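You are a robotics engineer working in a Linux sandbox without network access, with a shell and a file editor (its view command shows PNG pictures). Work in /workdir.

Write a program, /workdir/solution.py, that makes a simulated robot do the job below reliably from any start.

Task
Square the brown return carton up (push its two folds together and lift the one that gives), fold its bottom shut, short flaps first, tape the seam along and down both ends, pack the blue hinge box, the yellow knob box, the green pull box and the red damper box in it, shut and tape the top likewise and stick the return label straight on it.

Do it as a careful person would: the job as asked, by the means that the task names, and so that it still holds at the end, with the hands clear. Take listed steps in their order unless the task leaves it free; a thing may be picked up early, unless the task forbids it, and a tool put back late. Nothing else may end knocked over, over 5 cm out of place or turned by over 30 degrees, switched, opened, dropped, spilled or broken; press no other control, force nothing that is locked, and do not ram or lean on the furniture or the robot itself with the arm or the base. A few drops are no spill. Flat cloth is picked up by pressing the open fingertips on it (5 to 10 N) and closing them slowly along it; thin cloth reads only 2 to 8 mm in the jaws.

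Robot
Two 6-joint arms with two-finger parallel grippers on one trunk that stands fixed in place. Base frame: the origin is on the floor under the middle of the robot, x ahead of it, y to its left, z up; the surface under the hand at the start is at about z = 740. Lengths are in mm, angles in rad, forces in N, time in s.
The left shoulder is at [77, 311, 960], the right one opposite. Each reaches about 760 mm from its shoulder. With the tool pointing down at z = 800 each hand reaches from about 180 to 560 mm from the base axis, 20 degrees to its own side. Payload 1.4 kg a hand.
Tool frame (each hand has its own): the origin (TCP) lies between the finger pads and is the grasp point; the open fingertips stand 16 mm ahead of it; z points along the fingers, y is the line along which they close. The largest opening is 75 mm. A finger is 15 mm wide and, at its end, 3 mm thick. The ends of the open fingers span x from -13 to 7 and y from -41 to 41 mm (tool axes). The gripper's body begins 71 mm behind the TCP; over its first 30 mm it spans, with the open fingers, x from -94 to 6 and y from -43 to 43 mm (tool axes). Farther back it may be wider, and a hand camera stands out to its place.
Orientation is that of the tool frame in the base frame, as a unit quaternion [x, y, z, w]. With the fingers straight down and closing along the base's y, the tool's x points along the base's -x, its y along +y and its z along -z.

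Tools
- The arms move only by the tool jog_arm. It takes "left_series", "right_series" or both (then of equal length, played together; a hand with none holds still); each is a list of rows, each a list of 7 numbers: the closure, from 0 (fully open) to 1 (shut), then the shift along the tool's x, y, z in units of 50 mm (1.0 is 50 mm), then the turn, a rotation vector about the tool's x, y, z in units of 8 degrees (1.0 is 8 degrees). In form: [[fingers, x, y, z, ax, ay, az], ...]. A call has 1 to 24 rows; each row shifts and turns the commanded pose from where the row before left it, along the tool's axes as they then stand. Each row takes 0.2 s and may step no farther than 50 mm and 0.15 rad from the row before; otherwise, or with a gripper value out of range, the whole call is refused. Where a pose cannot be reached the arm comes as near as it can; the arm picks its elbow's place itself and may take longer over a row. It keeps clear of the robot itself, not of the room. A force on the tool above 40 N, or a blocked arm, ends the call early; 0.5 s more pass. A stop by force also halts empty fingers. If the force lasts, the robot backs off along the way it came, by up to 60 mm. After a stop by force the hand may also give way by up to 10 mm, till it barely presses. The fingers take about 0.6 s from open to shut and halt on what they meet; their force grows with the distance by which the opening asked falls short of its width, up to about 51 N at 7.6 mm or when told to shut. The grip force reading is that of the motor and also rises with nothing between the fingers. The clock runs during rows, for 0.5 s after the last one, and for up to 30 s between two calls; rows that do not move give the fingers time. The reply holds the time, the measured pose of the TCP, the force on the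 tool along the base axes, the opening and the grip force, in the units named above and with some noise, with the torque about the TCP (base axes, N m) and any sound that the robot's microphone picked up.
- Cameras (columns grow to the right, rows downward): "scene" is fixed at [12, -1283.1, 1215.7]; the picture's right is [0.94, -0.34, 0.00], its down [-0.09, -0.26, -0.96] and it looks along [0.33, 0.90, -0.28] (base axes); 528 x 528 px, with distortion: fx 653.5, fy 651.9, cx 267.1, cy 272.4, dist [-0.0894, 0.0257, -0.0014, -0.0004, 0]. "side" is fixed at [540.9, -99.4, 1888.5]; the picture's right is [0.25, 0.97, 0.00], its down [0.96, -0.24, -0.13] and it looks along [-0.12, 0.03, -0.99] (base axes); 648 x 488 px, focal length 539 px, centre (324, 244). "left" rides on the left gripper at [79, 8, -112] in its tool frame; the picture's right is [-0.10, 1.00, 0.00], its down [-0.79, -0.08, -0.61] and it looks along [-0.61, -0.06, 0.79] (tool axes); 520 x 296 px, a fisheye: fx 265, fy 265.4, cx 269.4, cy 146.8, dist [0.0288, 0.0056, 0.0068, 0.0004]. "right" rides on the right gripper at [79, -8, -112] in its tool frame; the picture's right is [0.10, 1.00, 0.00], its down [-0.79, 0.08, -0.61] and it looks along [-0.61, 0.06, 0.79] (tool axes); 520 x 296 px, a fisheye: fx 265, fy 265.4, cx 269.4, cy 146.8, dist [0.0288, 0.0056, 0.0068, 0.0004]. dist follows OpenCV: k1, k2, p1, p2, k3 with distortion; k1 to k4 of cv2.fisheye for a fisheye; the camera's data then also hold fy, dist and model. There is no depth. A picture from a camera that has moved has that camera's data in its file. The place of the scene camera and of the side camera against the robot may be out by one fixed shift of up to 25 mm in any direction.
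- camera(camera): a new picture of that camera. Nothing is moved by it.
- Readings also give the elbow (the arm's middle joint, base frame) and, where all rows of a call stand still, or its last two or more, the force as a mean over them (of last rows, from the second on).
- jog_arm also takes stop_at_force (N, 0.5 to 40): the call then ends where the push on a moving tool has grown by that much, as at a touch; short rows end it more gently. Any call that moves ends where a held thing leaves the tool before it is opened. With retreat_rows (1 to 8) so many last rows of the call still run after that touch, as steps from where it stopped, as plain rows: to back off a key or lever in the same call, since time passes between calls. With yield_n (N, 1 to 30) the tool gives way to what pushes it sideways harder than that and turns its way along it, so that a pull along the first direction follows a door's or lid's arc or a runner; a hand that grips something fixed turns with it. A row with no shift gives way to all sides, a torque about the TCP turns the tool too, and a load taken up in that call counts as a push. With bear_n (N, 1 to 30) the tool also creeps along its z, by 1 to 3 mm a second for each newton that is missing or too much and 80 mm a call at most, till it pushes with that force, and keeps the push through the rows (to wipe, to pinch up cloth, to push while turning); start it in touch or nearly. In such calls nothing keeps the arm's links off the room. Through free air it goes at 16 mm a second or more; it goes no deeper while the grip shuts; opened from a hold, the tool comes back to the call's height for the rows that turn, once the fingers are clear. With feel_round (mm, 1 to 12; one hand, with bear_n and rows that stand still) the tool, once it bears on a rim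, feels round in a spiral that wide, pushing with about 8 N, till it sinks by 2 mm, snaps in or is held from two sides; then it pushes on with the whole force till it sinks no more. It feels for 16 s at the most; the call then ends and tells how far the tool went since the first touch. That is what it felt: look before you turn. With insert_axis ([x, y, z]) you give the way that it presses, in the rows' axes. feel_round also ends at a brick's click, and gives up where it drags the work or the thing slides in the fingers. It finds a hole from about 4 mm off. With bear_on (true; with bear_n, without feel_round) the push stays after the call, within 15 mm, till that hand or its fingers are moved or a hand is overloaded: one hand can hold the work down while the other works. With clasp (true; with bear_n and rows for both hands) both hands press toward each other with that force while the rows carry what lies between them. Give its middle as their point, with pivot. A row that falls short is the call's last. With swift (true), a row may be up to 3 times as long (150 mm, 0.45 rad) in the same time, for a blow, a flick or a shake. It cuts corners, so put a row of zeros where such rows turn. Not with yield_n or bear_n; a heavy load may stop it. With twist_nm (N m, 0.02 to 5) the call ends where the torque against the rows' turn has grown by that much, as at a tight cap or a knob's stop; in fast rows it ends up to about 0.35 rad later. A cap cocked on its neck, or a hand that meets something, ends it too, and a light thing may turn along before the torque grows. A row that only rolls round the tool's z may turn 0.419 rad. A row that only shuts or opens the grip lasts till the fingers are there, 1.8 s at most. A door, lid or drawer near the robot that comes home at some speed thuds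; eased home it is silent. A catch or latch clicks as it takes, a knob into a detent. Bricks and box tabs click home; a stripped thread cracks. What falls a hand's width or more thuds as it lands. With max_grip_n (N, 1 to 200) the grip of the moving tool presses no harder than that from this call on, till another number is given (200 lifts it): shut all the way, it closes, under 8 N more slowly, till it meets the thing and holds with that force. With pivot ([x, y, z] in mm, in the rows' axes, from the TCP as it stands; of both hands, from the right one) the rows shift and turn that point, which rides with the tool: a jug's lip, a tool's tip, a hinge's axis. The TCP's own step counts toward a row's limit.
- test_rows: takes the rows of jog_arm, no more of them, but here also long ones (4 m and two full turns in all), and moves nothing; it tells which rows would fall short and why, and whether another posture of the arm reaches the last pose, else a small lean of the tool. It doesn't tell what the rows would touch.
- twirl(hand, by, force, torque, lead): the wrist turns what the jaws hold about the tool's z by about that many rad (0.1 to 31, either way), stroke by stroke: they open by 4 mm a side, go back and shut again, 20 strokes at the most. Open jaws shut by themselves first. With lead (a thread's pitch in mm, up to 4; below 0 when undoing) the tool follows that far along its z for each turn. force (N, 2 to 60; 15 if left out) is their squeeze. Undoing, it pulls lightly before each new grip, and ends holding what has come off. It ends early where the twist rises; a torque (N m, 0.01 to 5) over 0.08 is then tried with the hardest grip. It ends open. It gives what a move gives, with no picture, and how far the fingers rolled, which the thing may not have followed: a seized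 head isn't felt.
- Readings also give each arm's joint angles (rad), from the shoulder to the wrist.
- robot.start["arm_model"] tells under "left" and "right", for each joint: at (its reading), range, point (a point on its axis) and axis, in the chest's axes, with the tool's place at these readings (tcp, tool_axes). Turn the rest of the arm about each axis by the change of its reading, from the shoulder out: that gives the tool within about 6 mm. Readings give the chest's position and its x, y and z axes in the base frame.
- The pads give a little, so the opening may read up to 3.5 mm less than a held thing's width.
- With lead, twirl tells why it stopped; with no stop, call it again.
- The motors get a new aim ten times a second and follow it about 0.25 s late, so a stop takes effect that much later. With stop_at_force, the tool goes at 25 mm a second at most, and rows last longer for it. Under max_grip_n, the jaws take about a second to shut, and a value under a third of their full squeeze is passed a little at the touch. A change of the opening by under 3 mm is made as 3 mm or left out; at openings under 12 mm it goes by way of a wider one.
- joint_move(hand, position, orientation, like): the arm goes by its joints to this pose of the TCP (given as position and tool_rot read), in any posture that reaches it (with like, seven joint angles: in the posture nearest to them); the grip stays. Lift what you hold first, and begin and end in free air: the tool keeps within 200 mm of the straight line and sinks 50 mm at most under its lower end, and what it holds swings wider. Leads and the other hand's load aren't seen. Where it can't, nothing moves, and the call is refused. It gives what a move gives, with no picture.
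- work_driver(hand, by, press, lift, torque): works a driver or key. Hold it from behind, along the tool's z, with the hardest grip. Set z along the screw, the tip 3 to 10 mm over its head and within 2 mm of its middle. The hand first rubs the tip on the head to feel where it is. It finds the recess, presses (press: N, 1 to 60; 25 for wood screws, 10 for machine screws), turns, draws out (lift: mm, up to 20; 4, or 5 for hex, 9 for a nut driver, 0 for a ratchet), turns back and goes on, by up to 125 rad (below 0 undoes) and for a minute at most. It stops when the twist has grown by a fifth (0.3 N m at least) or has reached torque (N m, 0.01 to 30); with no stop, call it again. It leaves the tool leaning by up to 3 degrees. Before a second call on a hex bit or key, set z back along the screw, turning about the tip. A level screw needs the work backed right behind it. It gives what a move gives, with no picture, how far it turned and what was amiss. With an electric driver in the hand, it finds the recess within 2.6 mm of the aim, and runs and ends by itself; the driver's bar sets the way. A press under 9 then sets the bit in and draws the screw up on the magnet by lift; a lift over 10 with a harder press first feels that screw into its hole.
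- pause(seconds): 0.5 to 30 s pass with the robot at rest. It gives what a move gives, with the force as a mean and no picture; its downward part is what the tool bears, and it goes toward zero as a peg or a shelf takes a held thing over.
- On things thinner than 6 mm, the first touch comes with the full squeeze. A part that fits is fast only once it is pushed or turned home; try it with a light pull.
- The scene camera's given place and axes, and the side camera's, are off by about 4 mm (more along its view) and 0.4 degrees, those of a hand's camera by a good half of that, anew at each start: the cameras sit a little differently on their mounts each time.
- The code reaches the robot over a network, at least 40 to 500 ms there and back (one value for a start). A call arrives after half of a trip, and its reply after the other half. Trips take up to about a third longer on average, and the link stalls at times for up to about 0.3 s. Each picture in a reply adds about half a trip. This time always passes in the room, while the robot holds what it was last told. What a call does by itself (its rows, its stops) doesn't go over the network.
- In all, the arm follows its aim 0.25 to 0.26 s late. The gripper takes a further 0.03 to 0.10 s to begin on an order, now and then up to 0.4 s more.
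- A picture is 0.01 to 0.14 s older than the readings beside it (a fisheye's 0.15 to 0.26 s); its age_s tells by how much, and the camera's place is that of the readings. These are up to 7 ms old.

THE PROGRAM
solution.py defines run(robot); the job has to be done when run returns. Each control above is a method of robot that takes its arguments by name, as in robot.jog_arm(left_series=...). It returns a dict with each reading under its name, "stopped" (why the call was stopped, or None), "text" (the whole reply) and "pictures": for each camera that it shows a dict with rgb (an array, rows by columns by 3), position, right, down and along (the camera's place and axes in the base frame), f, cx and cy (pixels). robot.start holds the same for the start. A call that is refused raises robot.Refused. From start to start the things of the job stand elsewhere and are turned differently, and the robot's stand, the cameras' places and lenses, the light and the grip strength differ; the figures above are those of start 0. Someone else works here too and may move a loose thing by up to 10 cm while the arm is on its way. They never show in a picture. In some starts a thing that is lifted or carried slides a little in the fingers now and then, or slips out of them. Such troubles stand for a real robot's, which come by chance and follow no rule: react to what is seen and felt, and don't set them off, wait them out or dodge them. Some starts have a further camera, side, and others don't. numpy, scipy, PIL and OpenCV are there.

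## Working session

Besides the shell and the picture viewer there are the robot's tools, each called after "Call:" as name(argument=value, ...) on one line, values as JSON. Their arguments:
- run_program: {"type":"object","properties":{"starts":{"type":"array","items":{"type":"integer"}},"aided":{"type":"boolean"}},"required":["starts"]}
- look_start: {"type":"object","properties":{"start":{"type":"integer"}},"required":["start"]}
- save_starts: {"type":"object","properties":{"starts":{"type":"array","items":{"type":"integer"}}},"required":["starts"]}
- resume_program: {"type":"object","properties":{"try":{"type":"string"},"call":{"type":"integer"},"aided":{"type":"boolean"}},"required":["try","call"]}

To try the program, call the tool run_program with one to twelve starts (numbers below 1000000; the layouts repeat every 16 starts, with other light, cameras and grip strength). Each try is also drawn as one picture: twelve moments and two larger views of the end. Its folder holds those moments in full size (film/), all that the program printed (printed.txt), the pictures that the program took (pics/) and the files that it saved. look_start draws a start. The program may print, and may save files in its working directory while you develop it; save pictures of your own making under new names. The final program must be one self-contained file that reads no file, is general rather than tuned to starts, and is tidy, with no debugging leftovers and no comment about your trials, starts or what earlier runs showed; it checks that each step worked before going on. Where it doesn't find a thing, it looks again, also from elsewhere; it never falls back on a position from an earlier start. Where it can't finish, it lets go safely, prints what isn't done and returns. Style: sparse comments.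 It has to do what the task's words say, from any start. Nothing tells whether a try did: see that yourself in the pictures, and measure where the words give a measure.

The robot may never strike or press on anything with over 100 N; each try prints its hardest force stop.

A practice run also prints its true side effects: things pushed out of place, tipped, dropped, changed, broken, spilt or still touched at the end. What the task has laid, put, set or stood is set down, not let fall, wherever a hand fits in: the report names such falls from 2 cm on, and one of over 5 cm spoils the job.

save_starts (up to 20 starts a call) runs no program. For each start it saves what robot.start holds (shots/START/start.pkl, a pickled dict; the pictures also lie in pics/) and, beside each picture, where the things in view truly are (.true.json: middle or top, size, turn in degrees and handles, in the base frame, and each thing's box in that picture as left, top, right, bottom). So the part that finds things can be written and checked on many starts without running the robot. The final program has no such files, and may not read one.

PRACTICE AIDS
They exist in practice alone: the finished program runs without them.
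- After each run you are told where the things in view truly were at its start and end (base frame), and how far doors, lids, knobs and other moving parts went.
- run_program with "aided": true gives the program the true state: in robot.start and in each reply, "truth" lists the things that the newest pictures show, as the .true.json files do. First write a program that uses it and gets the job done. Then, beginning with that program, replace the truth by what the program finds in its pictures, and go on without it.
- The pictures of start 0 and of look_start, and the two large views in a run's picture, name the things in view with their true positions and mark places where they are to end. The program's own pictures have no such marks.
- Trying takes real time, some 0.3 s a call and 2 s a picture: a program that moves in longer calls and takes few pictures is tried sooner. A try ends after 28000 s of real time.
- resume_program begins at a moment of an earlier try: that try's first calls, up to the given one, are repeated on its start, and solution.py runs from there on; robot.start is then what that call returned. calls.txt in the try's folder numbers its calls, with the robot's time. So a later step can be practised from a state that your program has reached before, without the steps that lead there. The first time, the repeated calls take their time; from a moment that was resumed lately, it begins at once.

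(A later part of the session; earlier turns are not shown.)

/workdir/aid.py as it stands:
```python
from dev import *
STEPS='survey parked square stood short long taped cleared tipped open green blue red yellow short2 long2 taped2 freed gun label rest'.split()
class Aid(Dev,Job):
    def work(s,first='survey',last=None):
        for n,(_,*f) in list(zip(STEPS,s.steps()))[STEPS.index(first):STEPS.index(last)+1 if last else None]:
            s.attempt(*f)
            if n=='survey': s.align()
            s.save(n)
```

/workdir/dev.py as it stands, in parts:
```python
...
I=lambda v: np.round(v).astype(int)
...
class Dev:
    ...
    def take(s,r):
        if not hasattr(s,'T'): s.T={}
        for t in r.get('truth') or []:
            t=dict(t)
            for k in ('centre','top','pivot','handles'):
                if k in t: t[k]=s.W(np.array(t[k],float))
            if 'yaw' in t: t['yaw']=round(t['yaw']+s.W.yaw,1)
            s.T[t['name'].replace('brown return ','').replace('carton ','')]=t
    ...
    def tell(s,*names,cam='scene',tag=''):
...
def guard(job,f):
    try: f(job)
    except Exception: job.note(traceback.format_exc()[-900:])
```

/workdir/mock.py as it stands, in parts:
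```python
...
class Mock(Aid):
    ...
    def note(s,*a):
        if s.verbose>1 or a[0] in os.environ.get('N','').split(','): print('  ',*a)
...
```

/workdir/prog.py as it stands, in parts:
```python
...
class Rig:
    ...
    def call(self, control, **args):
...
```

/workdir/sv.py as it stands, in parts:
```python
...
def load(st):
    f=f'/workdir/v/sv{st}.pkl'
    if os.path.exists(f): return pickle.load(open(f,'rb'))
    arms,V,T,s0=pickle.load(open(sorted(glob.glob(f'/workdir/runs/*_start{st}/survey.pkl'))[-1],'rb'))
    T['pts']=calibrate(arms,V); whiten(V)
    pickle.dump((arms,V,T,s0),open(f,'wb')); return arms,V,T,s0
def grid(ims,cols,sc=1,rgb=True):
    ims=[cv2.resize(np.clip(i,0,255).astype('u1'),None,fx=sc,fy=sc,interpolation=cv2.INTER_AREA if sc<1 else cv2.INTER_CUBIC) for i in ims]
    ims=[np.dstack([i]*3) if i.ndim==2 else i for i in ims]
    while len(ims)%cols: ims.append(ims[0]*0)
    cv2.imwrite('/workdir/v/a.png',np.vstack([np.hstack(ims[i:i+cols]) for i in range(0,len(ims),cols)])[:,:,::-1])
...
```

```bash
cd /workdir; cat src/b_arm.py src/c_rig.py
```

```text
# ---------------------------------------------------------------- the arms

UPPER, FORE, WRIST, CRANK = 264, 252.2, 74.1, rad(13.76)
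ROLL_POINT = vec(-44, 0, -166.3)
RANGE = rad(vec([-148, 173], [-88, 118], [2, 175], [-88, 88], [2, 178], [-118, 118]))
STIFFNESS = vec(80, 80, 80, 10, 10, 10)
BACKLASH = rad(vec(.25, .45, .52, .45, .45, .43))
FLEX = rad(vec(0, .04, .04, .33, .6, 0))
TIP = vec(0, 0, 15)
OPENING = 75
HAND, FINGER_ENDS = slice(10, None), slice(10, 16)
TABLE = 740

Chain = namedtuple('Chain', 'p R points axes')


class Arm:
    def __init__(self, name, reading):
        self.name, self.sign = name, 1 if name == 'left' else -1
        self.base = vec(*reading['chest position']) + vec(60, 300 * self.sign, 0)
        self.lens = vec(79, 8 * self.sign, -112)
        self.closure, self.adrift, self.pull = 0., False, NONE
        self.tune(np.zeros(21))
        self.hold()
        self.read(reading)
        self.rebase()

    def tune(self, faults):
        self.faults = faults
        self.offset, self.mount, self.optics, tilt, shift = np.split(faults, (6, 12, 16, 18))
        self.seat = Place(self.base + shift, spin(np.r_[tilt, 0]))

    def hold(self, weight=0, centre=NONE, balls=()):
        self.weight, self.centre, self.balls = weight, centre, np.reshape(balls, (-1, 4))
        self.laden = weight > 0

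    def read(self, reading):
        key = self.name + '_'
        self.told = Place(vec(*reading[key + 'position']), Rotation.from_quat(reading[key + 'tool_rot']).as_matrix())
        self.told_q = vec(*reading[key + 'joint angles'])[[0, 1, 3, 4, 5, 6]]
        if self.name == 'left':
            self.told_q = self.told_q * vec(-1, 1, 1, 1, -1, -1) + vec(0, 0, 0, 0, np.pi, 0)
        self.opening, self.force = reading[key + 'opening'], vec(*reading[key + 'wrist_force'])

    def rebase(self):
        self.sent, self.aim, self.aim_q, self.play = self.told, Aim(*self.pose), self.q, np.zeros(6)

    def chain(self, q, told=False):
        seat = Place(self.base, np.eye(3)) if told else self.seat
        q, (ahead, left, up) = np.moveaxis(q, -1, 0)[..., None], seat.R.T
        out, across = np.cos(q[0]) * ahead + np.sin(q[0]) * left, np.cos(q[0]) * left - np.sin(q[0]) * ahead
        upper, fore, wrist = (np.sin(a) * out + np.cos(a) * up for a in (q[1], q[1] + q[2] - CRANK, q[1] + q[2] + q[3]))
        points = np.cumsum([seat.p + 0 * out, 20 * out, UPPER * upper, FORE * fore, WRIST * wrist, 0 * out], 0)
        below = np.cross(across, wrist)
        z, flank = np.sin(q[4]) * wrist + np.cos(q[4]) * across, np.sin(q[4]) * across - np.cos(q[4]) * wrist
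        R = np.stack([np.cos(q[5]) * below + np.sin(q[5]) * flank, np.cos(q[5]) * flank - np.sin(q[5]) * below, z], -1)
        axes = np.stack([up + 0 * out, across, across, across, below, z], -2)
        return Chain(points[5] - R @ ROLL_POINT, R, np.moveaxis(points, 0, -2), axes)

    def joints(self, aim):
        w = self.seat.local(aim.tcp + aim.R @ ROLL_POINT)
        q0 = np.arctan2(w[1], w[0])
        c, s = np.cos(q0), np.sin(q0)
        L = vec([c, s, 0], [-s, c, 0], [0, 0, 1]) @ self.seat.R.T @ aim.R
        pitch = np.arctan2(-L[2, 2], L[0, 2])
        out, up = np.hypot(w[0], w[1]) - 20 - WRIST * np.cos(pitch), w[2] + WRIST * np.sin(pitch)
        d = np.hypot(out, up)
        lift, bend = np.arccos(np.clip([(d ** 2 + UPPER ** 2 - FORE ** 2) / (2 * d * UPPER),
                                        (d ** 2 - UPPER ** 2 - FORE ** 2) / (2 * UPPER * FORE)], -1, 1))
        q1, q2 = np.arctan2(out, up) - lift, bend + CRANK
        below = vec(-np.sin(pitch), 0, -np.cos(pitch)) @ L
        return vec(q0, q1, q2, wrap(pitch + np.pi / 2 - q1 - q2, 2 * np.pi), np.arccos(np.clip(L[1, 2], -1, 1)),
                   np.arctan2(-below[1], below[0]))

    def leeway(self, q):
        """Degrees left to a joint's end, a straight elbow or a locked wrist."""
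        q = q - self.offset
        limits = RANGE + rad(vec([0, 0], [0, 0], [20, 0], [0, 0], [6, -6], [0, 0]))
        return deg(np.minimum(q - limits[:, 0], limits[:, 1] - q)).min(-1)

    def reach(self, *aims):
        return min(self.leeway(self.joints(a)) for a in aims)

    def levers(self, chain, point):
        return np.cross(chain.axes, point - chain.points)

    def bearing(self, chain):
        return self.levers(chain, chain.p + chain.R @ self.centre)[:, 2] * self.weight / 1000

    def give(self, chain, aim):
        """How far the joints yield to the load and the aim's force."""
        levers = self.levers(chain, chain.p + chain.R @ aim.at)
        return (levers @ aim.force / 1000 + chain.axes @ aim.torque + self.bearing(chain)) / STIFFNESS

    def lead(self, aim):
        q = self.joints(aim)
        return q - self.error(q) + self.give(self.chain(q), aim)

    def eased(self):
        """The motors' pose with a long lead shortened by what the joints' friction bears; the arm stays put."""
        q = self.joints(Aim(*self.sent))
        chain = self.chain(q)
        up = self.levers(chain, chain.p)[:, 2]
        lead, soft = self.give(chain, self.aim) @ up, up / STIFFNESS
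        if self.weight < GUN_WEIGHT or abs(lead) < 41:
            return self.sent
        return Place(*self.chain(q - 22 * np.sign(lead) * soft / (soft @ up))[:2])

    def row(self, step):
        self.sent = Place(self.sent(step[:3] * 50), self.sent.R @ spin(rad(step[3:] * 8)))
        return [self.closure, *step.tolist()]

    def error(self, q):
        """True joint angles minus the motors' readings."""
        c = self.chain(q)
        links = [((c.points[1] + c.points[2]) / 2, 13.7, 1), ((c.points[2] + c.points[3]) / 2, 9.8, 2),
                 (c.points[4], 4.9, 3), (c.p + c.R @ vec(-45, 0, -100), 8.8, 5)]
        own = sum(self.levers(c, p)[:, 2] * weight * (np.arange(6) <= last) for p, weight, last in links) / 1000
        return self.offset - FLEX * (own + self.bearing(c))

    @property
    def q(self):
        return self.told_q + self.error(self.told_q)

    @property
    def pose(self):
        told, true = self.chain(self.told_q, True), self.chain(self.q)
        return Place(self.told.p + true.p - told.p, true.R @ told.R.T @ self.told.R)

    def command(self, aim):
        """The motors' pose that brings the soft, slack arm to aim."""
        q = self.joints(aim)
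        change = q - self.aim_q
        most = np.maximum(1, np.abs(self.play) - np.abs(change) / rad(3))
        self.play = np.clip(self.play + change / rad(.25), -most, most)
        self.aim, self.aim_q = aim, q
        q = self.lead(aim) + BACKLASH * self.play
        return Place(*self.chain(np.clip(q, RANGE[:, 0] + .005, RANGE[:, 1] - .005), True)[:2])

    def compliance(self, point):
        levers = self.levers(self.chain(self.aim_q), point)
        return levers.T @ (levers / STIFFNESS[:, None]) / 1000

    def tipped(self, aim, angle):
        """The aim with the tool tipped away from the shoulder, which spares the wrist."""
        return aim._replace(R=turn(turn(Z, heading(aim.point - self.base)) @ Y, -angle) @ aim.R)

    def gaze(self, target, way, R):
        """The aim that has target that far from the camera, in the free part of its picture."""
        return Aim(target, R, self.lens + way * vec(-.45, -.045 * self.sign, .89))

    def body(self, q, closure=None):
        """Centres and radii of balls that cover the arm and what it holds."""
        gap = OPENING / 2 * (1 - (self.closure if closure is None else closure))
        finger = [(0, 2, 10, 6), (-3, 3, -4, 10), (-10, 4, -24, 15), (-8, 6, -52, 15), (-34, 6, -52, 18)]
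        hand = [(x, s * min(gap + y, 44 - r), z, r) for x, y, z, r in finger for s in (-1, 1)]
        hand += [(x, y, -92, 22) for x in (-15, -44, -73) for y in (-30, 0, 30)]
        hand += [(-44, 0, -128, 38), (-44, 0, -170, 42), (15, 0, -122, 14), (45, 0, -124, 14), (*self.lens - 9 * Z, 22)]
        hand = np.vstack([hand, self.balls])
        c = self.chain(q)
        shoulder, elbow, wrist = (c.points[..., i, :] for i in (1, 2, 3))
        fore = unit(wrist - elbow)
        top = np.cross(fore, c.axes[..., 1, :])
        links = [(shoulder + t * (elbow - shoulder), r) for t, r in ((.4, 36), (.7, 36), (1, 48))]
        links += [(elbow + a * fore + b * top, r) for a, b, r in ((10, 55, 48), (80, 40, 40), (135, 28, 32),
                                                                  (190, 15, 36), (FORE, 0, 42))]
        links += [(c.points[..., 4, :] - a * c.axes[..., 4, :], r) for a, r in ((0, 42), (60, 38))]
        centres = c.p[..., None, :] + hand[:, :3] @ np.swapaxes(c.R, -1, -2)
        return np.concatenate([np.stack([p for p, _ in links], -2), centres], -2), np.r_[[r for _, r in links], hand[:, 3]]


class Rig:
    """Moves the arms in true coordinates, round what is known of the room."""

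    def __init__(self, robot):
        self.robot = robot
        self.arms = self.left, self.right = Arm('left', robot.start), Arm('right', robot.start)
        self.random = np.random.default_rng(0)
        chest = place(*robot.start['chest position'])
        self.room = {'robot': [chest.block((-150, -440, -190), (160, 440, -102)),
                               chest.block((-85, -40, -100), (-5, 40, 700))],
                     'table': [chest.block((160, -900, -400), (1200, 900, TABLE - chest.p[2]))]}

    def other(self, arm):
        return self.right if arm is self.left else self.left

    def call(self, control, **args):
        try:
            reply = getattr(self.robot, control)(**args)
        except self.robot.Refused as refusal:
            raise Trouble(f'{control} was refused: {refusal}')
        if 'left_position' in reply:
            for arm in self.arms:
                arm.read(reply)
        return reply

    def wait(self, seconds):
        self.call('pause', seconds=seconds)

    def resync(self, arm):
        """After a stop the motors' aim is not known; this sets it to where the arm is."""
        for goal in [Place(arm.told.p + up * vec(.5, 0, 1), arm.told.R) for up in (0, 25, 60)]:
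            with suppress(Trouble):
                if arm.adrift:
                    self.call('joint_move', hand=arm.name, position=goal.p.tolist(),
                              orientation=Rotation.from_matrix(goal.R).as_quat().tolist())
                    arm.sent, arm.adrift = goal, False

    @staticmethod
    def add_row(series, goal):
        """Adds a row toward the goal to each arm's series; tells whether it gets there."""
        steps = {arm: np.r_[arm.sent.local(to.p) / 50, deg(rotvec(arm.sent.R.T @ to.R)) / 8] for arm, to in goal.items()}
        n = int(max(max(norm(step[:3]) / .98, norm(step[3:]) / 1.06) for step in steps.values())) + 1
        for arm, step in steps.items():
            series[arm].append(arm.row(step / n))
        return n == 1

    def play(self, paths, **options):
        """Runs one list of aims for each arm in step with each other."""
        goals = [{arm: arm.command(path[min(i, len(path) - 1)]) for arm, path in paths.items()}
                 for i in range(max(map(len, paths.values())))]
        before = {arm: arm.sent for arm in self.arms}
        while goals:
            series, owed = {arm: [] for arm in goals[0]}, [goals]
            while goals and len(owed) < 24:
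                goals = goals[self.add_row(series, goals[0]):]
                owed.append(goals)
            eased = {arm: arm.eased() for arm in series}
            if any(eased[arm] is not arm.sent for arm in series):
                self.add_row(series, eased)
            reply = self.call('jog_arm', **{arm.name + '_series': rows for arm, rows in series.items()}, **options)
            for arm in self.arms:
                if reply['stopped'] or any(k.startswith(arm.name) and 'out of reach' in k for k in reply):
                    arm.sent, arm.adrift = arm.sent if arm.weight and not reply['stopped'] else arm.told, True
            if reply['stopped']:
                let_go = re.search(r'row (\d+) \((\w+) hand\): the held thing left', reply['stopped'])
                if let_go and not getattr(self, let_go[2]).laden:
                    for arm in self.arms:
                        self.resync(arm)
                    goals = [{**before, **goal} for goal in owed[int(let_go[1]) - 1]]
                    continue
                for arm in self.arms:
                    arm.rebase()
                raise (Miss if let_go else Trouble)(reply['stopped'])

    def move(self, paths, step=40, swing=7.5, **options):
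        """Straight lines through the aims; several arms reach their aims together."""
        rows = {arm: [] for arm in paths}
        for i in range(max(map(len, paths.values()))):
            legs = {arm: between((rows[arm] or [arm.aim])[-1], path[min(i, len(path) - 1)], step, swing)
                    for arm, path in paths.items()}
            n = max(map(len, legs.values()))
            for arm, leg in legs.items():
                rows[arm] += between((rows[arm] or [arm.aim])[-1], leg[-1], step, swing, n)
        self.play(rows, **options)

    def go(self, arm, *aims, **options):
        self.move({arm: aims}, **options)

    def grip(self, arm, closure, force=200):
        arm.closure = closure
        self.play({arm: [arm.aim]}, max_grip_n=force)

    def miss(self, arm):
        return arm.aim.point - arm.pose(arm.aim.at)

    def settle(self, *arms):
        """Takes up the joints' slack in free air."""
        for _ in range(2):
            off = [arm for arm in arms if norm(self.miss(arm)) > 1.2]
            for arm in off:
                e = arm.aim_q - arm.q
                more = np.where(e * arm.play > 0, arm.play + e / BACKLASH, np.sign(e) * .8)
                arm.play = np.clip(np.where(np.abs(e) < rad(.08), arm.play, more), -4, 4)
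            if off:
                self.play({arm: [arm.aim] for arm in off})

    def follow(self, paths, free=False, gain=.6, most=12):
        """Aim by aim, with a pull that grows against the miss; if free, only across the aim's force."""
        for i in range(max(map(len, paths.values()))):
            aims = {arm: path[min(i, len(path) - 1)] for arm, path in paths.items()}
            across = {arm: np.linalg.svd([aim.force])[2][1:] if free and aim.force.any() else np.eye(3)
                      for arm, aim in aims.items()}
            pull = {arm: axes.T @ axes @ arm.pull for arm, axes in across.items()}
            self.play({arm: [aim.push(aim.force + pull[arm], aim.torque)] for arm, aim in aims.items()})
            for arm, axes in across.items():
                give = axes @ arm.compliance(arm.aim.point) @ axes.T + .3 * np.eye(len(axes))
                force = pull[arm] + gain * axes.T @ np.linalg.solve(give, axes @ self.miss(arm))
                arm.pull = force * min(1, most / (norm(force) + 1e-9))

    def gaps(self, arm, q, closure=None, skip=(), partner=None):
        """Room left between each ball of the arm and each obstacle; partner lists the other arm's aims."""
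        centres, radii = arm.body(q, closure)
        gaps = [distance(centres, block) for name, blocks in self.room.items() if name not in skip for block in blocks]
        shoulder = norm(centres - arm.base, axis=-1) - 65
        shoulder[..., :2] = 1000
        gaps.append(shoulder)
        other = self.other(arm)
        for posture in [other.q] if partner is None else map(other.joints, partner):
            balls, size = other.body(posture)
            gaps.append((cdist(centres.reshape(-1, 3), balls) - size).min(1).reshape(centres.shape[:-1]))
        return np.stack(gaps, -1) - radii[:, None]

    def ease(self, arm, aims, closure=None, skip=(), partner=(), tips=True):
        """Above 0 where all aims are in reach and clear; larger is more comfortable."""
        q = np.array([arm.joints(aim) for aim in aims])
        leeway = arm.leeway(q).min()
        if leeway < 0:
            return leeway - 100
        gaps = self.gaps(arm, q, closure, skip, partner)
        return min(2 * leeway, (gaps if tips else np.delete(gaps, FINGER_ENDS, 1)).min())

    def freedom(self, arm, *aims):
        """Above 0 where the elbow is bent enough to be steady, and the robot lets the hand come so near itself."""
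        q = np.array([arm.joints(aim) for aim in aims]) - arm.offset
        centres, radii = arm.body(q, 0)
        gaps = np.minimum(distance(centres, self.room['robot'][0]) - 28, norm(centres - arm.base, axis=-1) - 77) - radii
        return min(deg(q[:, 2]).min() - 44, gaps[:, HAND].min())

    def route(self, arm, goal, skip):
        ends = np.array([arm.q, goal])
        for margin, count in ((22, 0), (22, 120), (8, 300)):
            need = self.gaps(arm, ends, skip=skip).min(0)
            need = np.minimum(need, np.r_[[margin] * (need.shape[1] - 1), margin + 25]) - 3

            def clear(q):
                return (self.gaps(arm, q, skip=skip) > need).all((-1, -2))

            nodes = [arm.joints(Aim(*arm.chain(q)[:2]).back(back).by(up * Z))
                     for q in ends for back, up in product((0, 50, 110), (0, 60, 140))]
            spread = self.random.choice([.1, .25, .5], (count, 1)) * vec(1, .7, .7, 1.2, 1.2, 1)
            mixed = ends[0] + np.clip(self.random.uniform(-.4, 1.4, (count, 1)), 0, 1) * (goal - ends[0])
            nodes = np.vstack([nodes, mixed + spread * self.random.normal(size=(count, 6))])
            nodes = np.vstack([ends, nodes[(arm.leeway(nodes) > 2) & clear(nodes)]])
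            path = shortest(nodes, vec(2, 2, 1.5, 1, 1, .7) / .07, clear)
            if path is not None:
                return path
        raise Trouble(f'the {arm.name} arm finds no free way')

    def travel(self, arm, aim, closure=None, skip=(), pace=1., tries=3):
        """Through free air to aim, by whatever way is clear."""
        if arm.reach(aim) < -2:
            raise Trouble(f'a place is out of the {arm.name} arm\'s reach')
        if arm.adrift:
            arm.rebase()
            self.resync(arm)
        arm.closure, arm.pull = arm.closure if closure is None else closure, NONE
        path, rows = self.route(arm, arm.joints(aim), skip), []
        for a, b in zip(path, path[1:]):
            c = arm.chain(np.linspace(a, b, 21))
            rate = max(norm(np.diff(c.p, axis=0), axis=1).max() / 46,
                       norm(np.diff(c.R, axis=0), axis=(1, 2)).max() / .195, np.abs(b - a).max() / 5)
            c = arm.chain(np.linspace(a, b, int(20 * rate / pace) + 2))
            rows += [Aim(p, R) for p, R in zip(c.p, c.R)][0 if rows else 1:]
        try:
            self.play({arm: rows[:-1] + [aim]})
            if arm.adrift:
                raise Trouble(f'the {arm.name} arm falls short')
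        except Trouble as trouble:
            if isinstance(trouble, Miss) or tries == 1 or norm(arm.force) > 15:
                raise
            self.travel(arm, aim, closure, skip, pace / 2, tries - 1)
```

```bash
cd /workdir; cat > solution.py <<'E'
import sys; sys.path.insert(0,'/workdir')
from aid import *
def main(b):
    b.take(b.robot.start); b.keep=True
    b.note('L',b.left.told.p,b.left.force,'R',b.right.told.p,b.right.force)
    for c in ('left','right'): b.call('camera',camera=c)
    b.tell()
    b.note({k:(I(v['centre']),v.get('now'),v.get('tilt'),v.get('yaw')) for k,v in b.T.items() if 'flap' in k or 'wall' in k})
def run(robot): guard(Aid(robot),main)
E
```

```text
(no output)
```

Call:
resume_program(try="107_start71", call=234, aided=true)

```text
start 71: the program ran to its end; ended at 479 s after 3 calls; force stops 0; side effects: return carton right bottom is still touched; return carton front bottom is still touched; picture: runs/108_start71/film.png
truly, at the start (base frame, mm): brown return carton middle [379.0, 83.0, 742.0], turned -79.0 degrees; blue hinge box middle [249.0, 327.0, 759.0], turned -96.0 degrees; brown return carton inside top [335.0, 74.0, 818.0], turned -79.0 degrees; yellow knob box middle [352.0, 354.0, 759.0], turned -150.0 degrees; green pull box middle [617.0, 332.0, 755.0], turned 133.0 degrees; red damper box middle [488.0, 337.0, 754.0], turned -85.0 degrees; return label middle [504.0, -416.0, 815.0], turned -109.0 degrees; brown return carton back bottom flap middle [320.0, -81.0, 751.0], turned to 0.0 degrees (shut 90.0, open 0.0); brown return carton front bottom flap middle [291.0, 66.0, 742.0], turned to 0.0 degrees (shut 90.0, open 0.0); brown return carton left bottom flap middle [288.0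, 101.0, 748.0], turned to 0.0 degrees (shut 90.0, open 0.0); brown return carton back wall middle [408.0, -64.0, 751.0], turned to 178.0 degrees (shut 90.0, open 0.0); brown return carton left wall middle [372.0, 117.0, 748.0], turned to 2.0 degrees (shut 90.0, open 0.0); brown return carton back top flap middle [495.0, -47.0, 751.0], turned to 0.0 degrees (shut 90.0, open 0.0); brown return carton front top flap middle [466.0, 100.0, 742.0], turned to 0.0 degrees (shut 90.0, open 0.0); brown return carton left top flap middle [455.0, 134.0, 748.0], turned to 0.0 degrees (shut 90.0, open 0.0); red tape gun middle [501.0, -260.0, 769.0], turned 6.0 degrees
truly, at the end (base frame, mm): brown return carton middle [490.0, 87.0, 742.0], turned -92.0 degrees; blue hinge box middle [249.0, 327.0, 759.0], turned -96.0 degrees; brown return carton inside top [445.0, 89.0, 819.0], turned -92.0 degrees; yellow knob box middle [352.0, 354.0, 759.0], turned -150.0 degrees; green pull box middle [617.0, 332.0, 755.0], turned 133.0 degrees; red damper box middle [488.0, 337.0, 754.0], turned -85.0 degrees; return label middle [504.0, -416.0, 815.0], turned -109.0 degrees; brown return carton front bottom flap middle [401.0, 91.0, 742.0], turned to -0.0 degrees (shut 90.0, open 0.0); brown return carton right bottom flap middle [398.0, -66.0, 802.0], turned to 3.9 degrees (shut 90.0, open 0.0); brown return carton back bottom flap middle [397.0, -4.0, 862.0], turned to -0.4 degrees (shut 90.0, open 0.0); brown return carton left bottom flap middle [407.0, 154.0, 803.0], turned to 0.0 degrees (shut 90.0, open 0.0); brown return carton right wall middle [483.0, -72.0, 801.0], turned to 50.7 degrees (shut 90.0, open 0.0); brown return carton back wall middle [486.0, -8.0, 862.0], turned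 to 129.3 degrees (shut 90.0, open 0.0); brown return carton left wall middle [492.0, 151.0, 803.0], turned to 50.7 degrees (shut 90.0, open 0.0); brown return carton right top flap middle [568.0, -75.0, 800.0], turned to 0.0 degrees (shut 90.0, open 0.0); brown return carton back top flap middle [574.0, -11.0, 862.0], turned to 0.0 degrees (shut 90.0, open 0.0)
truly, parts that move: brown return carton back bottom flap turns from 90 (shut) to 0 (open) degrees: 0 at the start, -0.4 to 0 on the way, -0.4 at the end; brown return carton front bottom flap turns from 90 (shut) to 0 (open) degrees: 0 at the start, 0 to 0 on the way, -0 at the end; brown return carton left bottom flap turns from 90 (shut) to 0 (open) degrees: 0 at the start, 0 to 0 on the way, 0 at the end; brown return carton back wall turns from 90 (shut) to 0 (open) degrees: 178 at the start, 129.3 to 178 on the way, 129.3 at the end; brown return carton left wall turns from 90 (shut) to 0 (open) degrees: 2 at the start, 2 to 50.7 on the way, 50.7 at the end; brown return carton back top flap turns from 90 (shut) to 0 (open) degrees: 0 at the start, 0 to 0 on the way, 0 at the end; brown return carton front top flap turns from 90 (shut) to 0 (open) degrees: 0 at the start, 0 to 0.2 on the way, 0.2 at the end; brown return carton left top flap turns from 90 (shut) to 0 (open) degrees: 0 at the start, 0 to 0 on the way, 0 at the end
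```

```bash
cd /workdir; cat runs/108_start71/log.txt | cut -c1-300; cat > t27.py <<'E'
from sv import *
S=[pickle.load(open(f,'rb')) for f in sorted(glob.glob('runs/108_start71/shot_*'))]
grid([s['rgb'][::-1,::-1] for s in S[:2]],1,2)
E
python3 t27.py
```

```text
[0 0s] L [340.9  58.5 769.2] [-1.1 -1.5  7.7] R [378.8 -84.3 882.2] [ 0.1 -1.7 -0.8]
[3 0s]  carton [490  87 742] yaw -92 tilt 0 | lw 51 rb 4 rw 51
[3 0s] {'front bottom flap': (array([401,  91, 742]), -0.0, None, None), 'back bottom flap': (array([397,  -4, 862]), -0.4, None, None), 'left bottom flap': (array([407, 154, 803]), 0.0, None, None), 'back wall': (array([486,  -8, 862]), 129.3, None, None), 'left wall': (array([492, 151, 803]), 50.7
```

View /workdir/v/a.png

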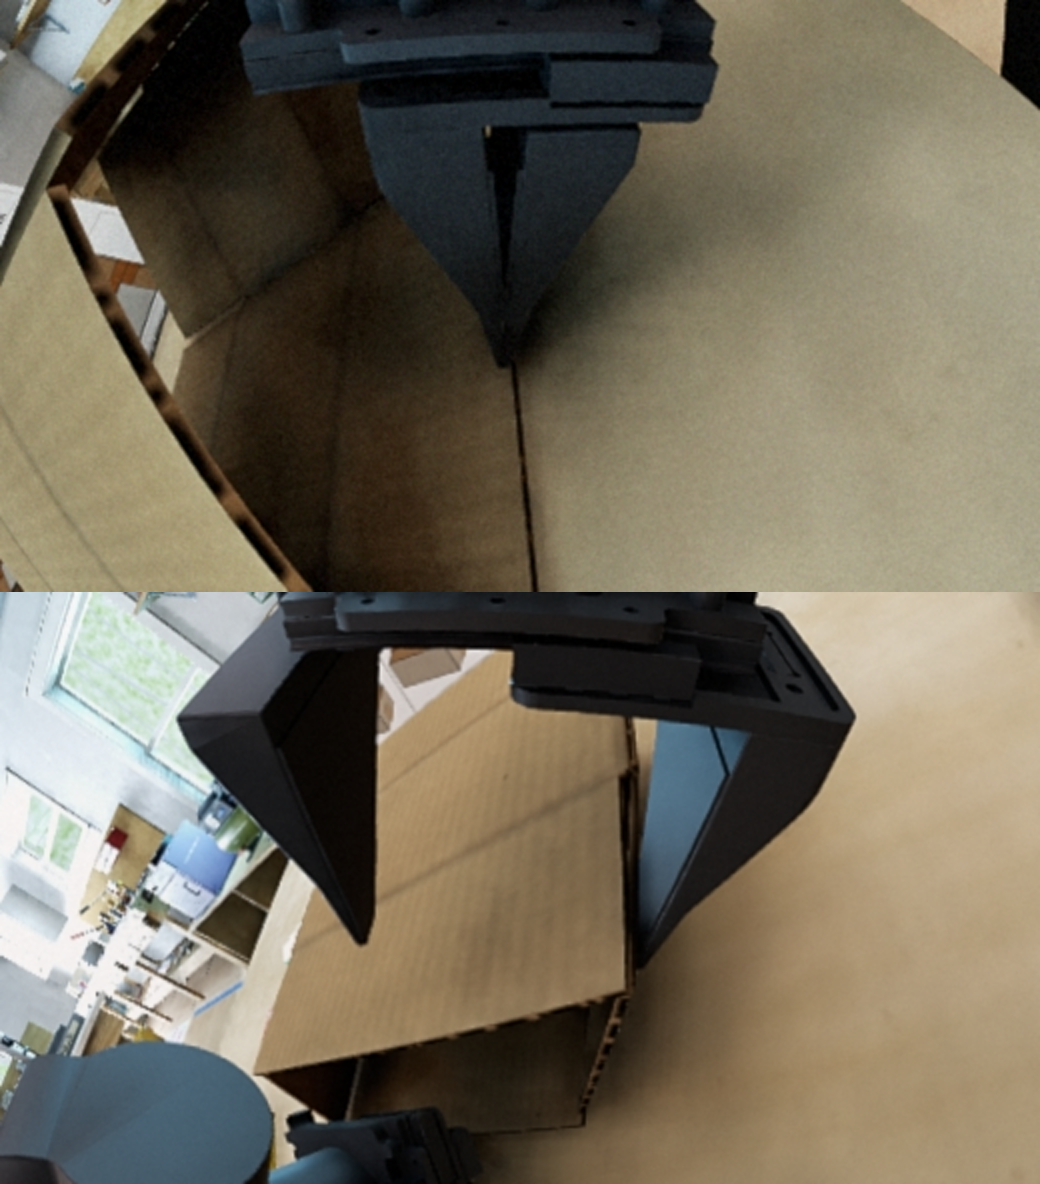

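```bash
cd /workdir; for r in runs/0[89]*_start* runs/10[0-3]_start*; do [ -f $r/log.txt ] && grep -H "held thing\|thud" $r/log.txt | grep -v "TROUBLE\|AGAIN\|MISS" | cut -c1-110; done; echo; grep -l "hub\|flattened" runs/*/log.txt | wc -l; python3 - <<'E'
import glob,pickle,sys
sys.path.insert(0,'/workdir')
from dev import *
f=sorted(glob.glob('runs/088_start46/views_*gun.pkl'))[-1]
print(f,pickle.load(open(f,'rb'))['T']['red tape gun'])
E
grep -n -B6 -A3 "held thing" runs/088_start46/log.txt | cut -c1-220 | head -30; grep -h "ledge" runs/10[4-7]*/log.txt | awk '{printf "%.1f ", $4}'
```

```text
runs/083_start24/log.txt:[336 648s]  heard: thud
runs/083_start26/log.txt:[320 572s] stopped in row 3 (left hand): the held thing left the tool; the commanded 
runs/087_start35/log.txt:[856 1495s] stopped in row 4 (left hand): the held thing left the tool; the commanded
runs/087_start37/log.txt:[299 551s] stopped in row 3 (left hand): the held thing left the tool; the commanded 
runs/087_start41/log.txt:[379 742s] stopped in row 4 (left hand): the held thing left the tool; the commanded 
runs/087_start41/log.txt:[546 972s] stopped in row 14 (left hand): the held thing left the tool; the commanded
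runs/087_start41/log.txt:prog.Miss: stopped in row 14 (left hand): the held thing left the tool; the commanded
runs/087_start44/log.txt:[617 1088s] stopped in row 4 (left hand): the held thing left the tool; the commanded
runs/088_start46/log.txt:[1032 2041s] stopped in row 18 (right hand): the held thing left the tool; the comman
runs/088_start46/log.txt:[1033 2043s]  heard: thud, thud, thud
runs/095_start39/log.txt:[764 1400s] stopped in row 6 (left hand): the held thing left the tool; the commanded
runs/095_start39/log.txt:[903 1629s] stopped in row 9 (left hand): the held thing left the tool; the commanded
runs/095_start46/log.txt:[886 1747s] stopped in row 12 (left hand): the held thing left the tool; the commande

40
runs/088_start46/views_1332_gun.pkl {'name': 'red tape gun', 'centre': array([ 333.3, -414.2,  857. ]), 'size': [307.0, 125.0, 58.0], 'yaw': np.float64(-78.9), 'tilt': 0, 'foot_top_z': [827.0, 886.0], 'handles': array([[ 298.2, -326.2,  857. ]])}
180-[1008 1997s] shell [446 -81   7   1  56  93  54  98] err [3 1 0 1 3 6 2 4] q78
181-[1009 2001s] CHECKPOINT long2
182-[1009 2001s] off [1.5 3.5 1.9]
183-[1021 2019s] found gun [ 340 -415  -79] err [3 0 0] q86
184-[1024 2026s] found gun hover [ 341 -413  -79] err [4 2 0] q86
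185-[1028 2032s] gun r [ 313 -361  762] miss [1 0 0] [0 0 0] F [-1 -1  0] o 22
186:[1032 2041s] stopped in row 18 (right hand): the held thing left the tool; the commanded pose is now the measured one heard: thud
187:[1032 2041s] MISS stopped in row 18 (right hand): the held thing left the tool; the commanded pose is now the measured one
188-[1033 2043s]  heard: thud, thud, thud
189-[1047 2064s] found gun [ 319 -509  -90] err [-14 -94 -11] q26
190-[1062 2089s] found gun [ 823 -558 -116] err [ 490 -144  -38] q14
2.8 2.6 2.9 2.9 3.1 2.8 2.8 3.0 3.1 3.1 3.1 2.9 3.2 2.8 2.9 2.9 2.8 2.8 2.9 2.9 2.5 2.8 3.0 2.9 2.9 
```

```bash
cd /workdir; sed -n 175,342p src/h_job.py; cat src/j_pack.py
```

```text
        arm, aims = grip[0], way(grip)
        self.rest(self.other(arm))
        self.travel(arm, aims[0], .2)
        self.go(arm, aims[1].by(-12 * Z), aims[1], step=10)
        self.grip(arm, 1)
        self.st('pinched', arm)
        return arm, aims

    def stand_up(self, length, spot):
        arm, aims = self.pinch_flap(length, spot)
        stances = Stance(length), Stance(length, True)
        try:
            if arm.opening < 1.5:
                raise Miss('the flap was missed')
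            arm.laden = True
            self.go(arm, *aims[2:], step=14, swing=5)
            arm.laden = False
            self.grip(arm, .5)
            self.go(arm, arm.tipped(aims[-1].back(72).by(8 * Z), 22), step=14)
            self.carton_stands(spot, length, FLAP)
        except Miss:
            self.note('MISS carton')
            arm.laden = False
            self.grip(arm, .2)
            self.go(arm, arm.aim.back(70), step=14)
            self.carton_lies(place(*(arm.pose(TIP)[:2] + (length / 2, 0)), TABLE, self.carton.yaw), length)
            self.room['carton'].append(self.carton.block((-120, -130, 0), (120, 130, length + FLAP)))
        self.find_carton(*stances)

    def clamp(self, middle, spot, gap, force, load=NONE):
        """Aims for a fingertip of each hand on the carton's two short walls."""
        return {arm: Aim(middle + spot.R[:, 1] * arm.sign * (HALF_L + gap), down(np.clip(spot.yaw, -10, 10), 12, -50 * arm.sign),
                         vec(6, -3 * arm.sign, 15), load - spot.R[:, 1] * arm.sign * force) for arm in self.arms}

    def carry(self, clamps, step):
        self.move({arm: [clamp[arm] for clamp in clamps] for arm in self.arms}, step=step)

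    def close_in(self, middle, spot, force):
        for arm, aim in self.clamp(middle, spot, 35, 0).items():
            self.travel(arm, aim, 1)
        self.carry([self.clamp(middle, spot, 4, 0), self.clamp(middle, spot, 0, force)], 8)

    def tip_over(self):
        """Clamps the carton between two fingertips and lets it swing over its far edge, away from the robot."""
        self.find_carton(Stance(LEGS, *SHUT))
        spot = self.carton
        edge = choose(range(385, 300, -10), lambda x: distance(
            spot([(x - spot.p[0] + BASE + FLAP, y, 0) for y in (-HALF_L, HALF_L)]), self.room['card'][0]).min(),
            15, -np.inf, 'to tip the carton') - spot.p[0]

        def middle(x, tilt):
            return spot(x * X + turn(Y, tilt) @ vec(-HALF_W - 48, 0, 145))

        self.close_in(middle(HALF_W, 0), spot, 7)
        self.st('clamp', *self.arms)
        self.carry([self.clamp(middle(HALF_W, tilt), spot, 0, 7) for tilt in (2, 4, 7, 10, 14, 18, 22)]
                   + [self.clamp(middle(edge, 22), spot, 0, 7)], 14)
        self.carry([self.clamp(middle(edge, tilt), spot, 0, 7, -.8 * Z) for tilt in range(24, 91, 3)], 12)
        self.carry([self.clamp(middle(edge, 90), spot, gap, 0) for gap in (0, 35)], 12)
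        self.carton_lies(Place(spot(edge + (BASE + FLAP) / 2, 0, 0), spot.R), BASE)
        self.find_carton(Stance(BASE, True), Stance(LEGS, *SHUT))

    def shift(self, goal, height):
        """Slides the standing carton between two fingertips."""
        start, z, drag = self.carton, (100 if height == LEGS else 82), (.3 if height == LEGS else 1.3)
        self.close_in(start(0, 0, z), start, 5)
        spots = [place(x, y, TABLE, yaw) for x, y, yaw in ramp(*[(*s.p[:2], s.yaw) for s in (start, goal)], step=(10, 10, 1.5))]
        self.carry([self.clamp(spot(0, 0, z), spot, 0, 5, drag * unit(goal.p - start.p)) for spot in spots], 12)
        self.follow({arm: [aim] * 4 for arm, aim in self.clamp(goal(0, 0, z), goal, 0, 5).items()}, free=True, most=3)
        self.st('shifted', *self.arms)
        self.carry([self.clamp(goal(0, 0, z), goal, gap, 0) for gap in (0, 35)], 12)
        self.carton_stands(goal, height, 2 * self.room['carton'][0][1][2] - height)

    def stand_at(self, goal, height, slack=1, suits=lambda spot: True):
        """Sees to it that the carton stands close to goal."""
        for _ in range(4):
            off = np.r_[goal.local(self.carton.p)[:2], self.carton.yaw - goal.yaw]
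            self.note('off', off)
            if (np.abs(off) < slack * vec(12, 15, 2.5)).all() and suits(self.carton):
                break
            self.shift(goal, height)
            self.find_carton(Stance(height, False, [self.shorts.mean()], [self.longs.mean()]))

    # flaps

    def fold_short(self, height):
        """Bends the short flaps far enough in for them to stay level; the left one may meet the contents."""
        self.stand_at(self.tape_spot, height, 1.5)
        rim, most = self.rim(height), {self.left: 152 if height == LEGS else 100, self.right: 152}

        def pusher(arm, angle, off=0, force=0):
            hinge = flap(rim, LEFT if arm is self.left else RIGHT, angle)
            lean, early = np.interp(angle, (0, 100, 150), (50, 35, 26)), np.interp(angle, (25, 95), (1, 0))
            R = rim.R @ turn(Y, -30 * early) @ down(-90 * arm.sign, lean) @ turn(Z, -90 * early * arm.sign)
            return Aim(hinge(CARD + off + 2 * cos(angle), 0, 60), R, TIP, -force * hinge.R[:, 0])

        for arm in self.arms:
            self.travel(arm, pusher(arm, 0, 45), 1)
        self.move({arm: [pusher(arm, 0, 8)] for arm in self.arms}, step=15)
        self.move({arm: [pusher(arm, min(a, most[arm]), 0, np.interp(a, (0, 20, 130, 150), (0, 3, 3, 5)))
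                         for a in range(0, 153, 8)] for arm in self.arms}, step=12)
        self.st('short', *self.arms); self.tell()
        self.wait(25)
        self.move({arm: [pusher(arm, min(a, most[arm]), off) for a, off in ((140, 2), (110, 8), (95, 12), (95, 50))]
                   for arm in self.arms}, step=14)
        self.move({arm: [arm.tipped(arm.aim.by(50 * arm.sign * rim.R[:, 1] + 55 * Z), 10)] for arm in self.arms})
        self.tell()
        self.find_carton(Stance(height, shorts=(90, 60, 0)))

    def long_pusher(self, arm, height, angle, y, off=0, force=0):
        hinge = flap(self.rim(height), FAR if arm is self.left else NEAR, angle)
        R = self.carton.R @ turn(Y, -5 if arm is self.left else 0) @ down(-90 * arm.sign, 45)
        return Aim(hinge(CARD + off + 4 * cos(angle), y, 58), R, TIP, -force * hinge.R[:, 0])

    def crease_long(self, height):
        """Folds the near flap and bends the far one in; each hand in turn keeps the carton in place."""
        left, right = self.arms
        rim = self.rim(height)

        def pinch(angle, moment=0):
            hinge = flap(rim, FAR, angle)
            return Aim(hinge(CARD / 2, 78, 48), hinge.R @ down(-90, 55), torque=-moment * rim.R[:, 1])

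        astride = Aim(rim(HALF_W - 12, 66, -1), rim.R @ down(-90, 50), vec(6, 0, 16))
        self.travel(left, left.tipped(astride.by(rim.R @ vec(7, 20, 100)), 12), .5)
        self.travel(right, self.long_pusher(right, height, 0, -45, 45), 1)
        self.go(left, astride.by(rim.R @ vec(7, 12, 40)), astride.by(7 * rim.R[:, 0]).push(-1.5 * Z), step=12)
        left.closure = 1 - 26 / OPENING
        self.move({left: [astride.push(-1.5 * Z)], right: [self.long_pusher(right, height, 0, -45, 2)]}, step=10)
        self.follow({left: [astride] * 4})
        self.st('astride', *self.arms); self.tell()
        angles = range(0, 91, 5)
        force = {a: np.interp(a, (0, 10, 30, 60), (0, 7, 7, 5)) for a in angles}
        self.follow({left: [astride.push(-force[a] * cos(a) * rim.R[:, 0]) for a in angles],
                     right: [self.long_pusher(right, height, a, np.interp(a, (50, 90), (-45, -10)), 0, force[a]) for a in angles]},
                    gain=.5)
        self.st('near', *self.arms); self.tell()
        self.move({left: [astride], right: [self.long_pusher(right, height, 90, -10, 0, 14)]})
        self.go(left, pinch(0), step=12)
        self.grip(left, 1)
        self.go(left, *[pinch(a, min(.45, a * .04)) for a in range(0, 71, 10)], step=8, swing=4)
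        self.tell()
        self.go(left, pinch(55, .25), pinch(36), step=8, swing=4)
        self.grip(left, .7)
        self.st('rolled', left); self.tell()
        self.go(left, pinch(36).back(25).by(rim.R @ vec(0, 10, 45)), step=15)
        left.closure = 1
        self.go(left, left.tipped(self.long_pusher(left, height, 30, 65, 25).by(25 * Z), 18), self.long_pusher(left, height, 30, 45, 15))

    def fold_long(self, height):
        """Presses the long flaps down for long enough that they stay well bent."""
        left, right = self.arms
        self.stand_at(self.tape_spot, height, 1.5)
        if self.longs.min() < 20:
            self.crease_long(height)
        else:
            self.travel(right, self.long_pusher(right, height, 30, -10, 25), 1)
            self.travel(left, self.long_pusher(left, height, 30, 45, 25), 1)
            self.go(right, *[self.long_pusher(right, height, a, -10, 0, max(a - 48, 0) / 3) for a in range(30, 91, 10)], step=8)
        self.go(left, *[self.long_pusher(left, height, a, 45, 0, np.clip((a - 40) / 4, 0, 9)) for a in range(30, 91, 10)], step=8)
        self.st('far', *self.arms); self.tell()
        self.wait(10)
        self.move({arm: [self.long_pusher(arm, height, a, y, off) for a, off in ((90, 0), (75, 0), (60, 3), (40, 25))]
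                   for arm, y in ((left, 45), (right, -10))}, step=12)
        self.move({arm: [arm.tipped(arm.aim.back(50), 12)] for arm in self.arms})
        self.carton_stands(self.carton, height, 55)
        self.tell()
        self.find_carton(Stance(height, False, (90,), (52, 33, 0)))
    # packing

    def box_grips(self, name, box):
        """Ways to grip the box across its width, the plainest first, each as the tool's place in the box's frame."""
        length, width, height = BOXES[name]
        options = sorted(product((0, 10, 20, 30, 40, 48, -10, -20), (0, -8, 8), (0, .5)), key=lambda option: np.abs(option) @ (1, 4, 15))
        for (lean, side, off), flip in product(options, (0, 180)):
            R = turn(Z, flip)
            tip = R @ vec(-off * (length / 2 - 18), 0, max(height / 2 - 20, 9 + abs(side) / 2 - height / 2))
            yield Aim(box(tip), box.R @ R @ down(0, lean, side), TIP), max(1 - (width + 24) / OPENING, 0), lean == side == off == 0

    def box_room(self, name, box, *skip):
        """How freely the box would lie there."""
        length, width, _ = BOXES[name]
        spine = box(np.outer((-1, 0, 1), X) * (length - width + 10) / 2)
        return min(self.inside_table(spine).min(), *[distance(spine, b).min() for b in self.blocks(name, *skip)]) - width / 2

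    def take_box(self, name, box, aim, closure):
        """Grips and lifts the box; tells where it sits in the hand."""
        left, size = self.left, BOXES[name]
        self.travel(left, aim.by(45 * Z).back(10), closure)
        seen = self.check_stayed(name, left)
        box, aim = seen, aim.carried(box, seen)
        self.go(left, aim.by(16 * Z).back(14), step=15)
        self.settle(left)
        self.st('over', left)
        self.go(left, aim, step=10)
        self.st('down', left)
        if norm(self.miss(left)) > 22:
            raise Miss(f'the fingers do not get round the {name} box')
        self.grip(left, 1, 14)
        self.st('box', left)
        if abs(left.opening - size[1]) > 12:
            raise Miss(f'the {name} box was missed')
        hand = left.pose
        held = Place(hand.local(box.p), hand.R.T @ box.R)
        balls = [(*held(x, 0, 0), size[1] / 2) for x in np.linspace(-1, 1, 4) * (size[0] - size[1] + 10) / 2]
        left.hold(1.2, held.p, balls)
        self.put_back = partial(self.lay_box, name, box, aim)
        del self.room[name]
        self.go(left, aim.by(45 * Z), step=12)
        return held

    def release_box(self, size):
        self.left.hold()
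        self.grip(self.left, max(1 - (size[1] + 8) / OPENING, 0))

    def lay_box(self, name, box, aim):
        left = self.left
        self.travel(left, aim.by(40 * Z), pace=.7)
        self.go(left, aim.by(-1 * Z), step=8)
        self.release_box(BOXES[name])
        self.go(left, aim.by(45 * Z).back(10), step=15)
        self.enter(name, box)

    def bring_near(self, name, box, aim, closure):
        """Moves the box to where the hand can take it from straight above."""
        left, size = self.left, BOXES[name]
        tool = Place(box.local(aim.point), box.R.T @ aim.R)

        def grip_at(spot):
            return Aim(spot(tool.p), spot.R @ tool.R, TIP)

        def rate(spot):
            aims = [grip_at(spot), Aim(spot(0, 0, size[2] / 2 - 20), down(heading(-grip_at(spot).R[:, 0])), TIP)]
            room = self.box_room(name, spot) - 12
            return room - 100 if room < 0 else min(room, self.ease(left, aims, closure, [name, 'table']), self.freedom(left, *aims))

        ahead = 180 * (tool.R[0, 0] > 0)
        spots = [Place(left.base * (1, 1, 0) + turn(Z, a) @ vec(r, 0, box.p[2]), turn(Z, a + ahead))
                 for r, a in product(range(280, 470, 20), range(-40, 80, 5))]
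        spot = choose(sorted(spots, key=lambda s: norm(s.p - box.p)), rate, 15, 0, f'to set the {name} box down')
        self.take_box(name, box, aim, closure)
        self.lay_box(name, spot, grip_at(spot))

    def rake(self, name, box):
        """Hooks the fingertips over the box's far edge and draws it nearer."""
        left, size = self.left, BOXES[name]
        bearing = heading(box.p - left.base)
        slant = wrap(box.yaw + 90 - bearing, 180)
        across, toward = turn(Z, bearing + slant) @ X, turn(Z, bearing + slant / 2) @ -X

        def stroke(way, lean, part):
            hook = Aim(box.p + across * (size[1] / 2 + 14) + Z * (size[2] / 2 - 14 / np.tan(rad(lean))),
                       down(bearing + part * slant, lean), vec(7, 0, 16))
            drawn = hook.by(toward * way)._replace(R=down(bearing + part * slant, max(lean - way / 5, 45)))
            return [hook.by(25 * Z + 25 * toward), hook.by(12 * Z), hook.push(-2 * Z), drawn.push(-2 * Z), drawn.by(40 * Z)]

        def rate(option):
            room = self.box_room(name, Place(box.p + toward * option[0], box.R), 'work')
            aims = stroke(*option)
            return min(room + 5, self.ease(left, aims, .6, [name, 'work'], tips=False), self.freedom(left, *aims) + 6)

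        aims = stroke(*choose(product((100, 70, 40), (45, 50, 55, 60, 64), (1, .5, 0)), rate, 3, -6, f'to draw the {name} box nearer'))
        self.note('rake', round(norm(aims[3].point - aims[2].point)), I(aims[0].R[:, 2] * 100))
        self.travel(left, aims[0], .6)
        self.go(left, aims[1], step=10)
        self.settle(left)
        self.go(left, *aims[2:], step=9)

    def put_in(self, name, held, slot):
        left, size = self.left, BOXES[name]
        spot = self.carton
        R = spot.R @ turn(Y, -6 * np.sign(slot[0])) @ turn(X, 1) @ turn(Z, -90 if held.R[0, 0] < 0 else 90) @ held.R.T

        def over(z):
            return left.tipped(Aim(spot(*slot[:2], z + size[2] / 2), R, held.p), np.interp(z, (120, 200), (0, 10)))

        self.travel(left, over(BASE + FLAP + 35), pace=.7)
        try:
            self.go(left, over(BASE + FLAP - 20), step=15)
            self.settle(left)
            self.go(left, over(120), over(slot[2] + 25), step=14)
            self.settle(left)
            self.go(left, over(slot[2] + 1), step=6)
        except Miss:
            self.note('MISS over the carton')
            self.resync(left)
        self.st('in', left); self.tell(name)
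        self.release_box(size)
        self.packed |= {name}
        self.go(left, over(120), step=20)
        inside = self.box_inside(name, self.look(left))
        self.go(left, over(BASE + FLAP + 35), step=20)
        self.tell(name)
        if not inside:
            self.packed -= {name}
            raise Miss(f'the {name} box is not in the carton')

    def box_grip(self, name, box):
        left = self.left
        for aim, closure, plain in self.box_grips(name, box):
            aims = aim, aim.by(45 * Z)
            if left.reach(*aims) > 2 and min(self.freedom(left, *aims), self.ease(left, [aim], closure, [name, 'table', 'work'])) > 0:
                return aim, closure, plain
        return None

    def get_ready(self, name):
        """Turns and moves the box until it is out of the way and can be taken from above; gives that grip."""
        for _ in range(7):
            box = self.find(name, self.left)
            grip = self.box_grip(name, box)
            self.note(name, I(box.p), round(box.yaw), grip and (I(grip[0].R[:, 2] * 100), grip[2]))
            if grip is None:
                self.rake(name, box)
            elif grip[2] and not self.in_the_way(name):
                return box, grip[0], grip[1]
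            else:
                self.bring_near(name, box, *grip[:2])
        raise Trouble(f'the {name} box cannot be got hold of')

    def in_the_way(self, name):
        length, width, _ = BOXES[name]
        spine = self.places[name](np.outer((-1, 0, 1), X) * (length - width + 10) / 2)
        return any(distance(spine, block).min() < width / 2 + 10 for block in self.room.get('work', ()))

    def make_room(self, block, every=False):
        """Takes the boxes out of block, the nearest first."""
        self.rest(self.right)
        self.room['work'] = [block]
        try:
            for name in sorted(BOXES, key=lambda name: norm(self.places[name].p - self.left.base)):
                if every or self.in_the_way(name):
                    self.handle(self.left, name, lambda: self.get_ready(name))
        finally:
            del self.room['work']

    def pack(self, name):
        self.stand_at(PACK_SPOT, BASE, 2.5)
        self.rest(self.right)
        if name not in self.packed:
            self.handle(self.left, name, lambda: self.put_in(name, self.take_box(name, *self.get_ready(name)), SLOTS[name]))
        self.find_carton(Stance(BASE))
```

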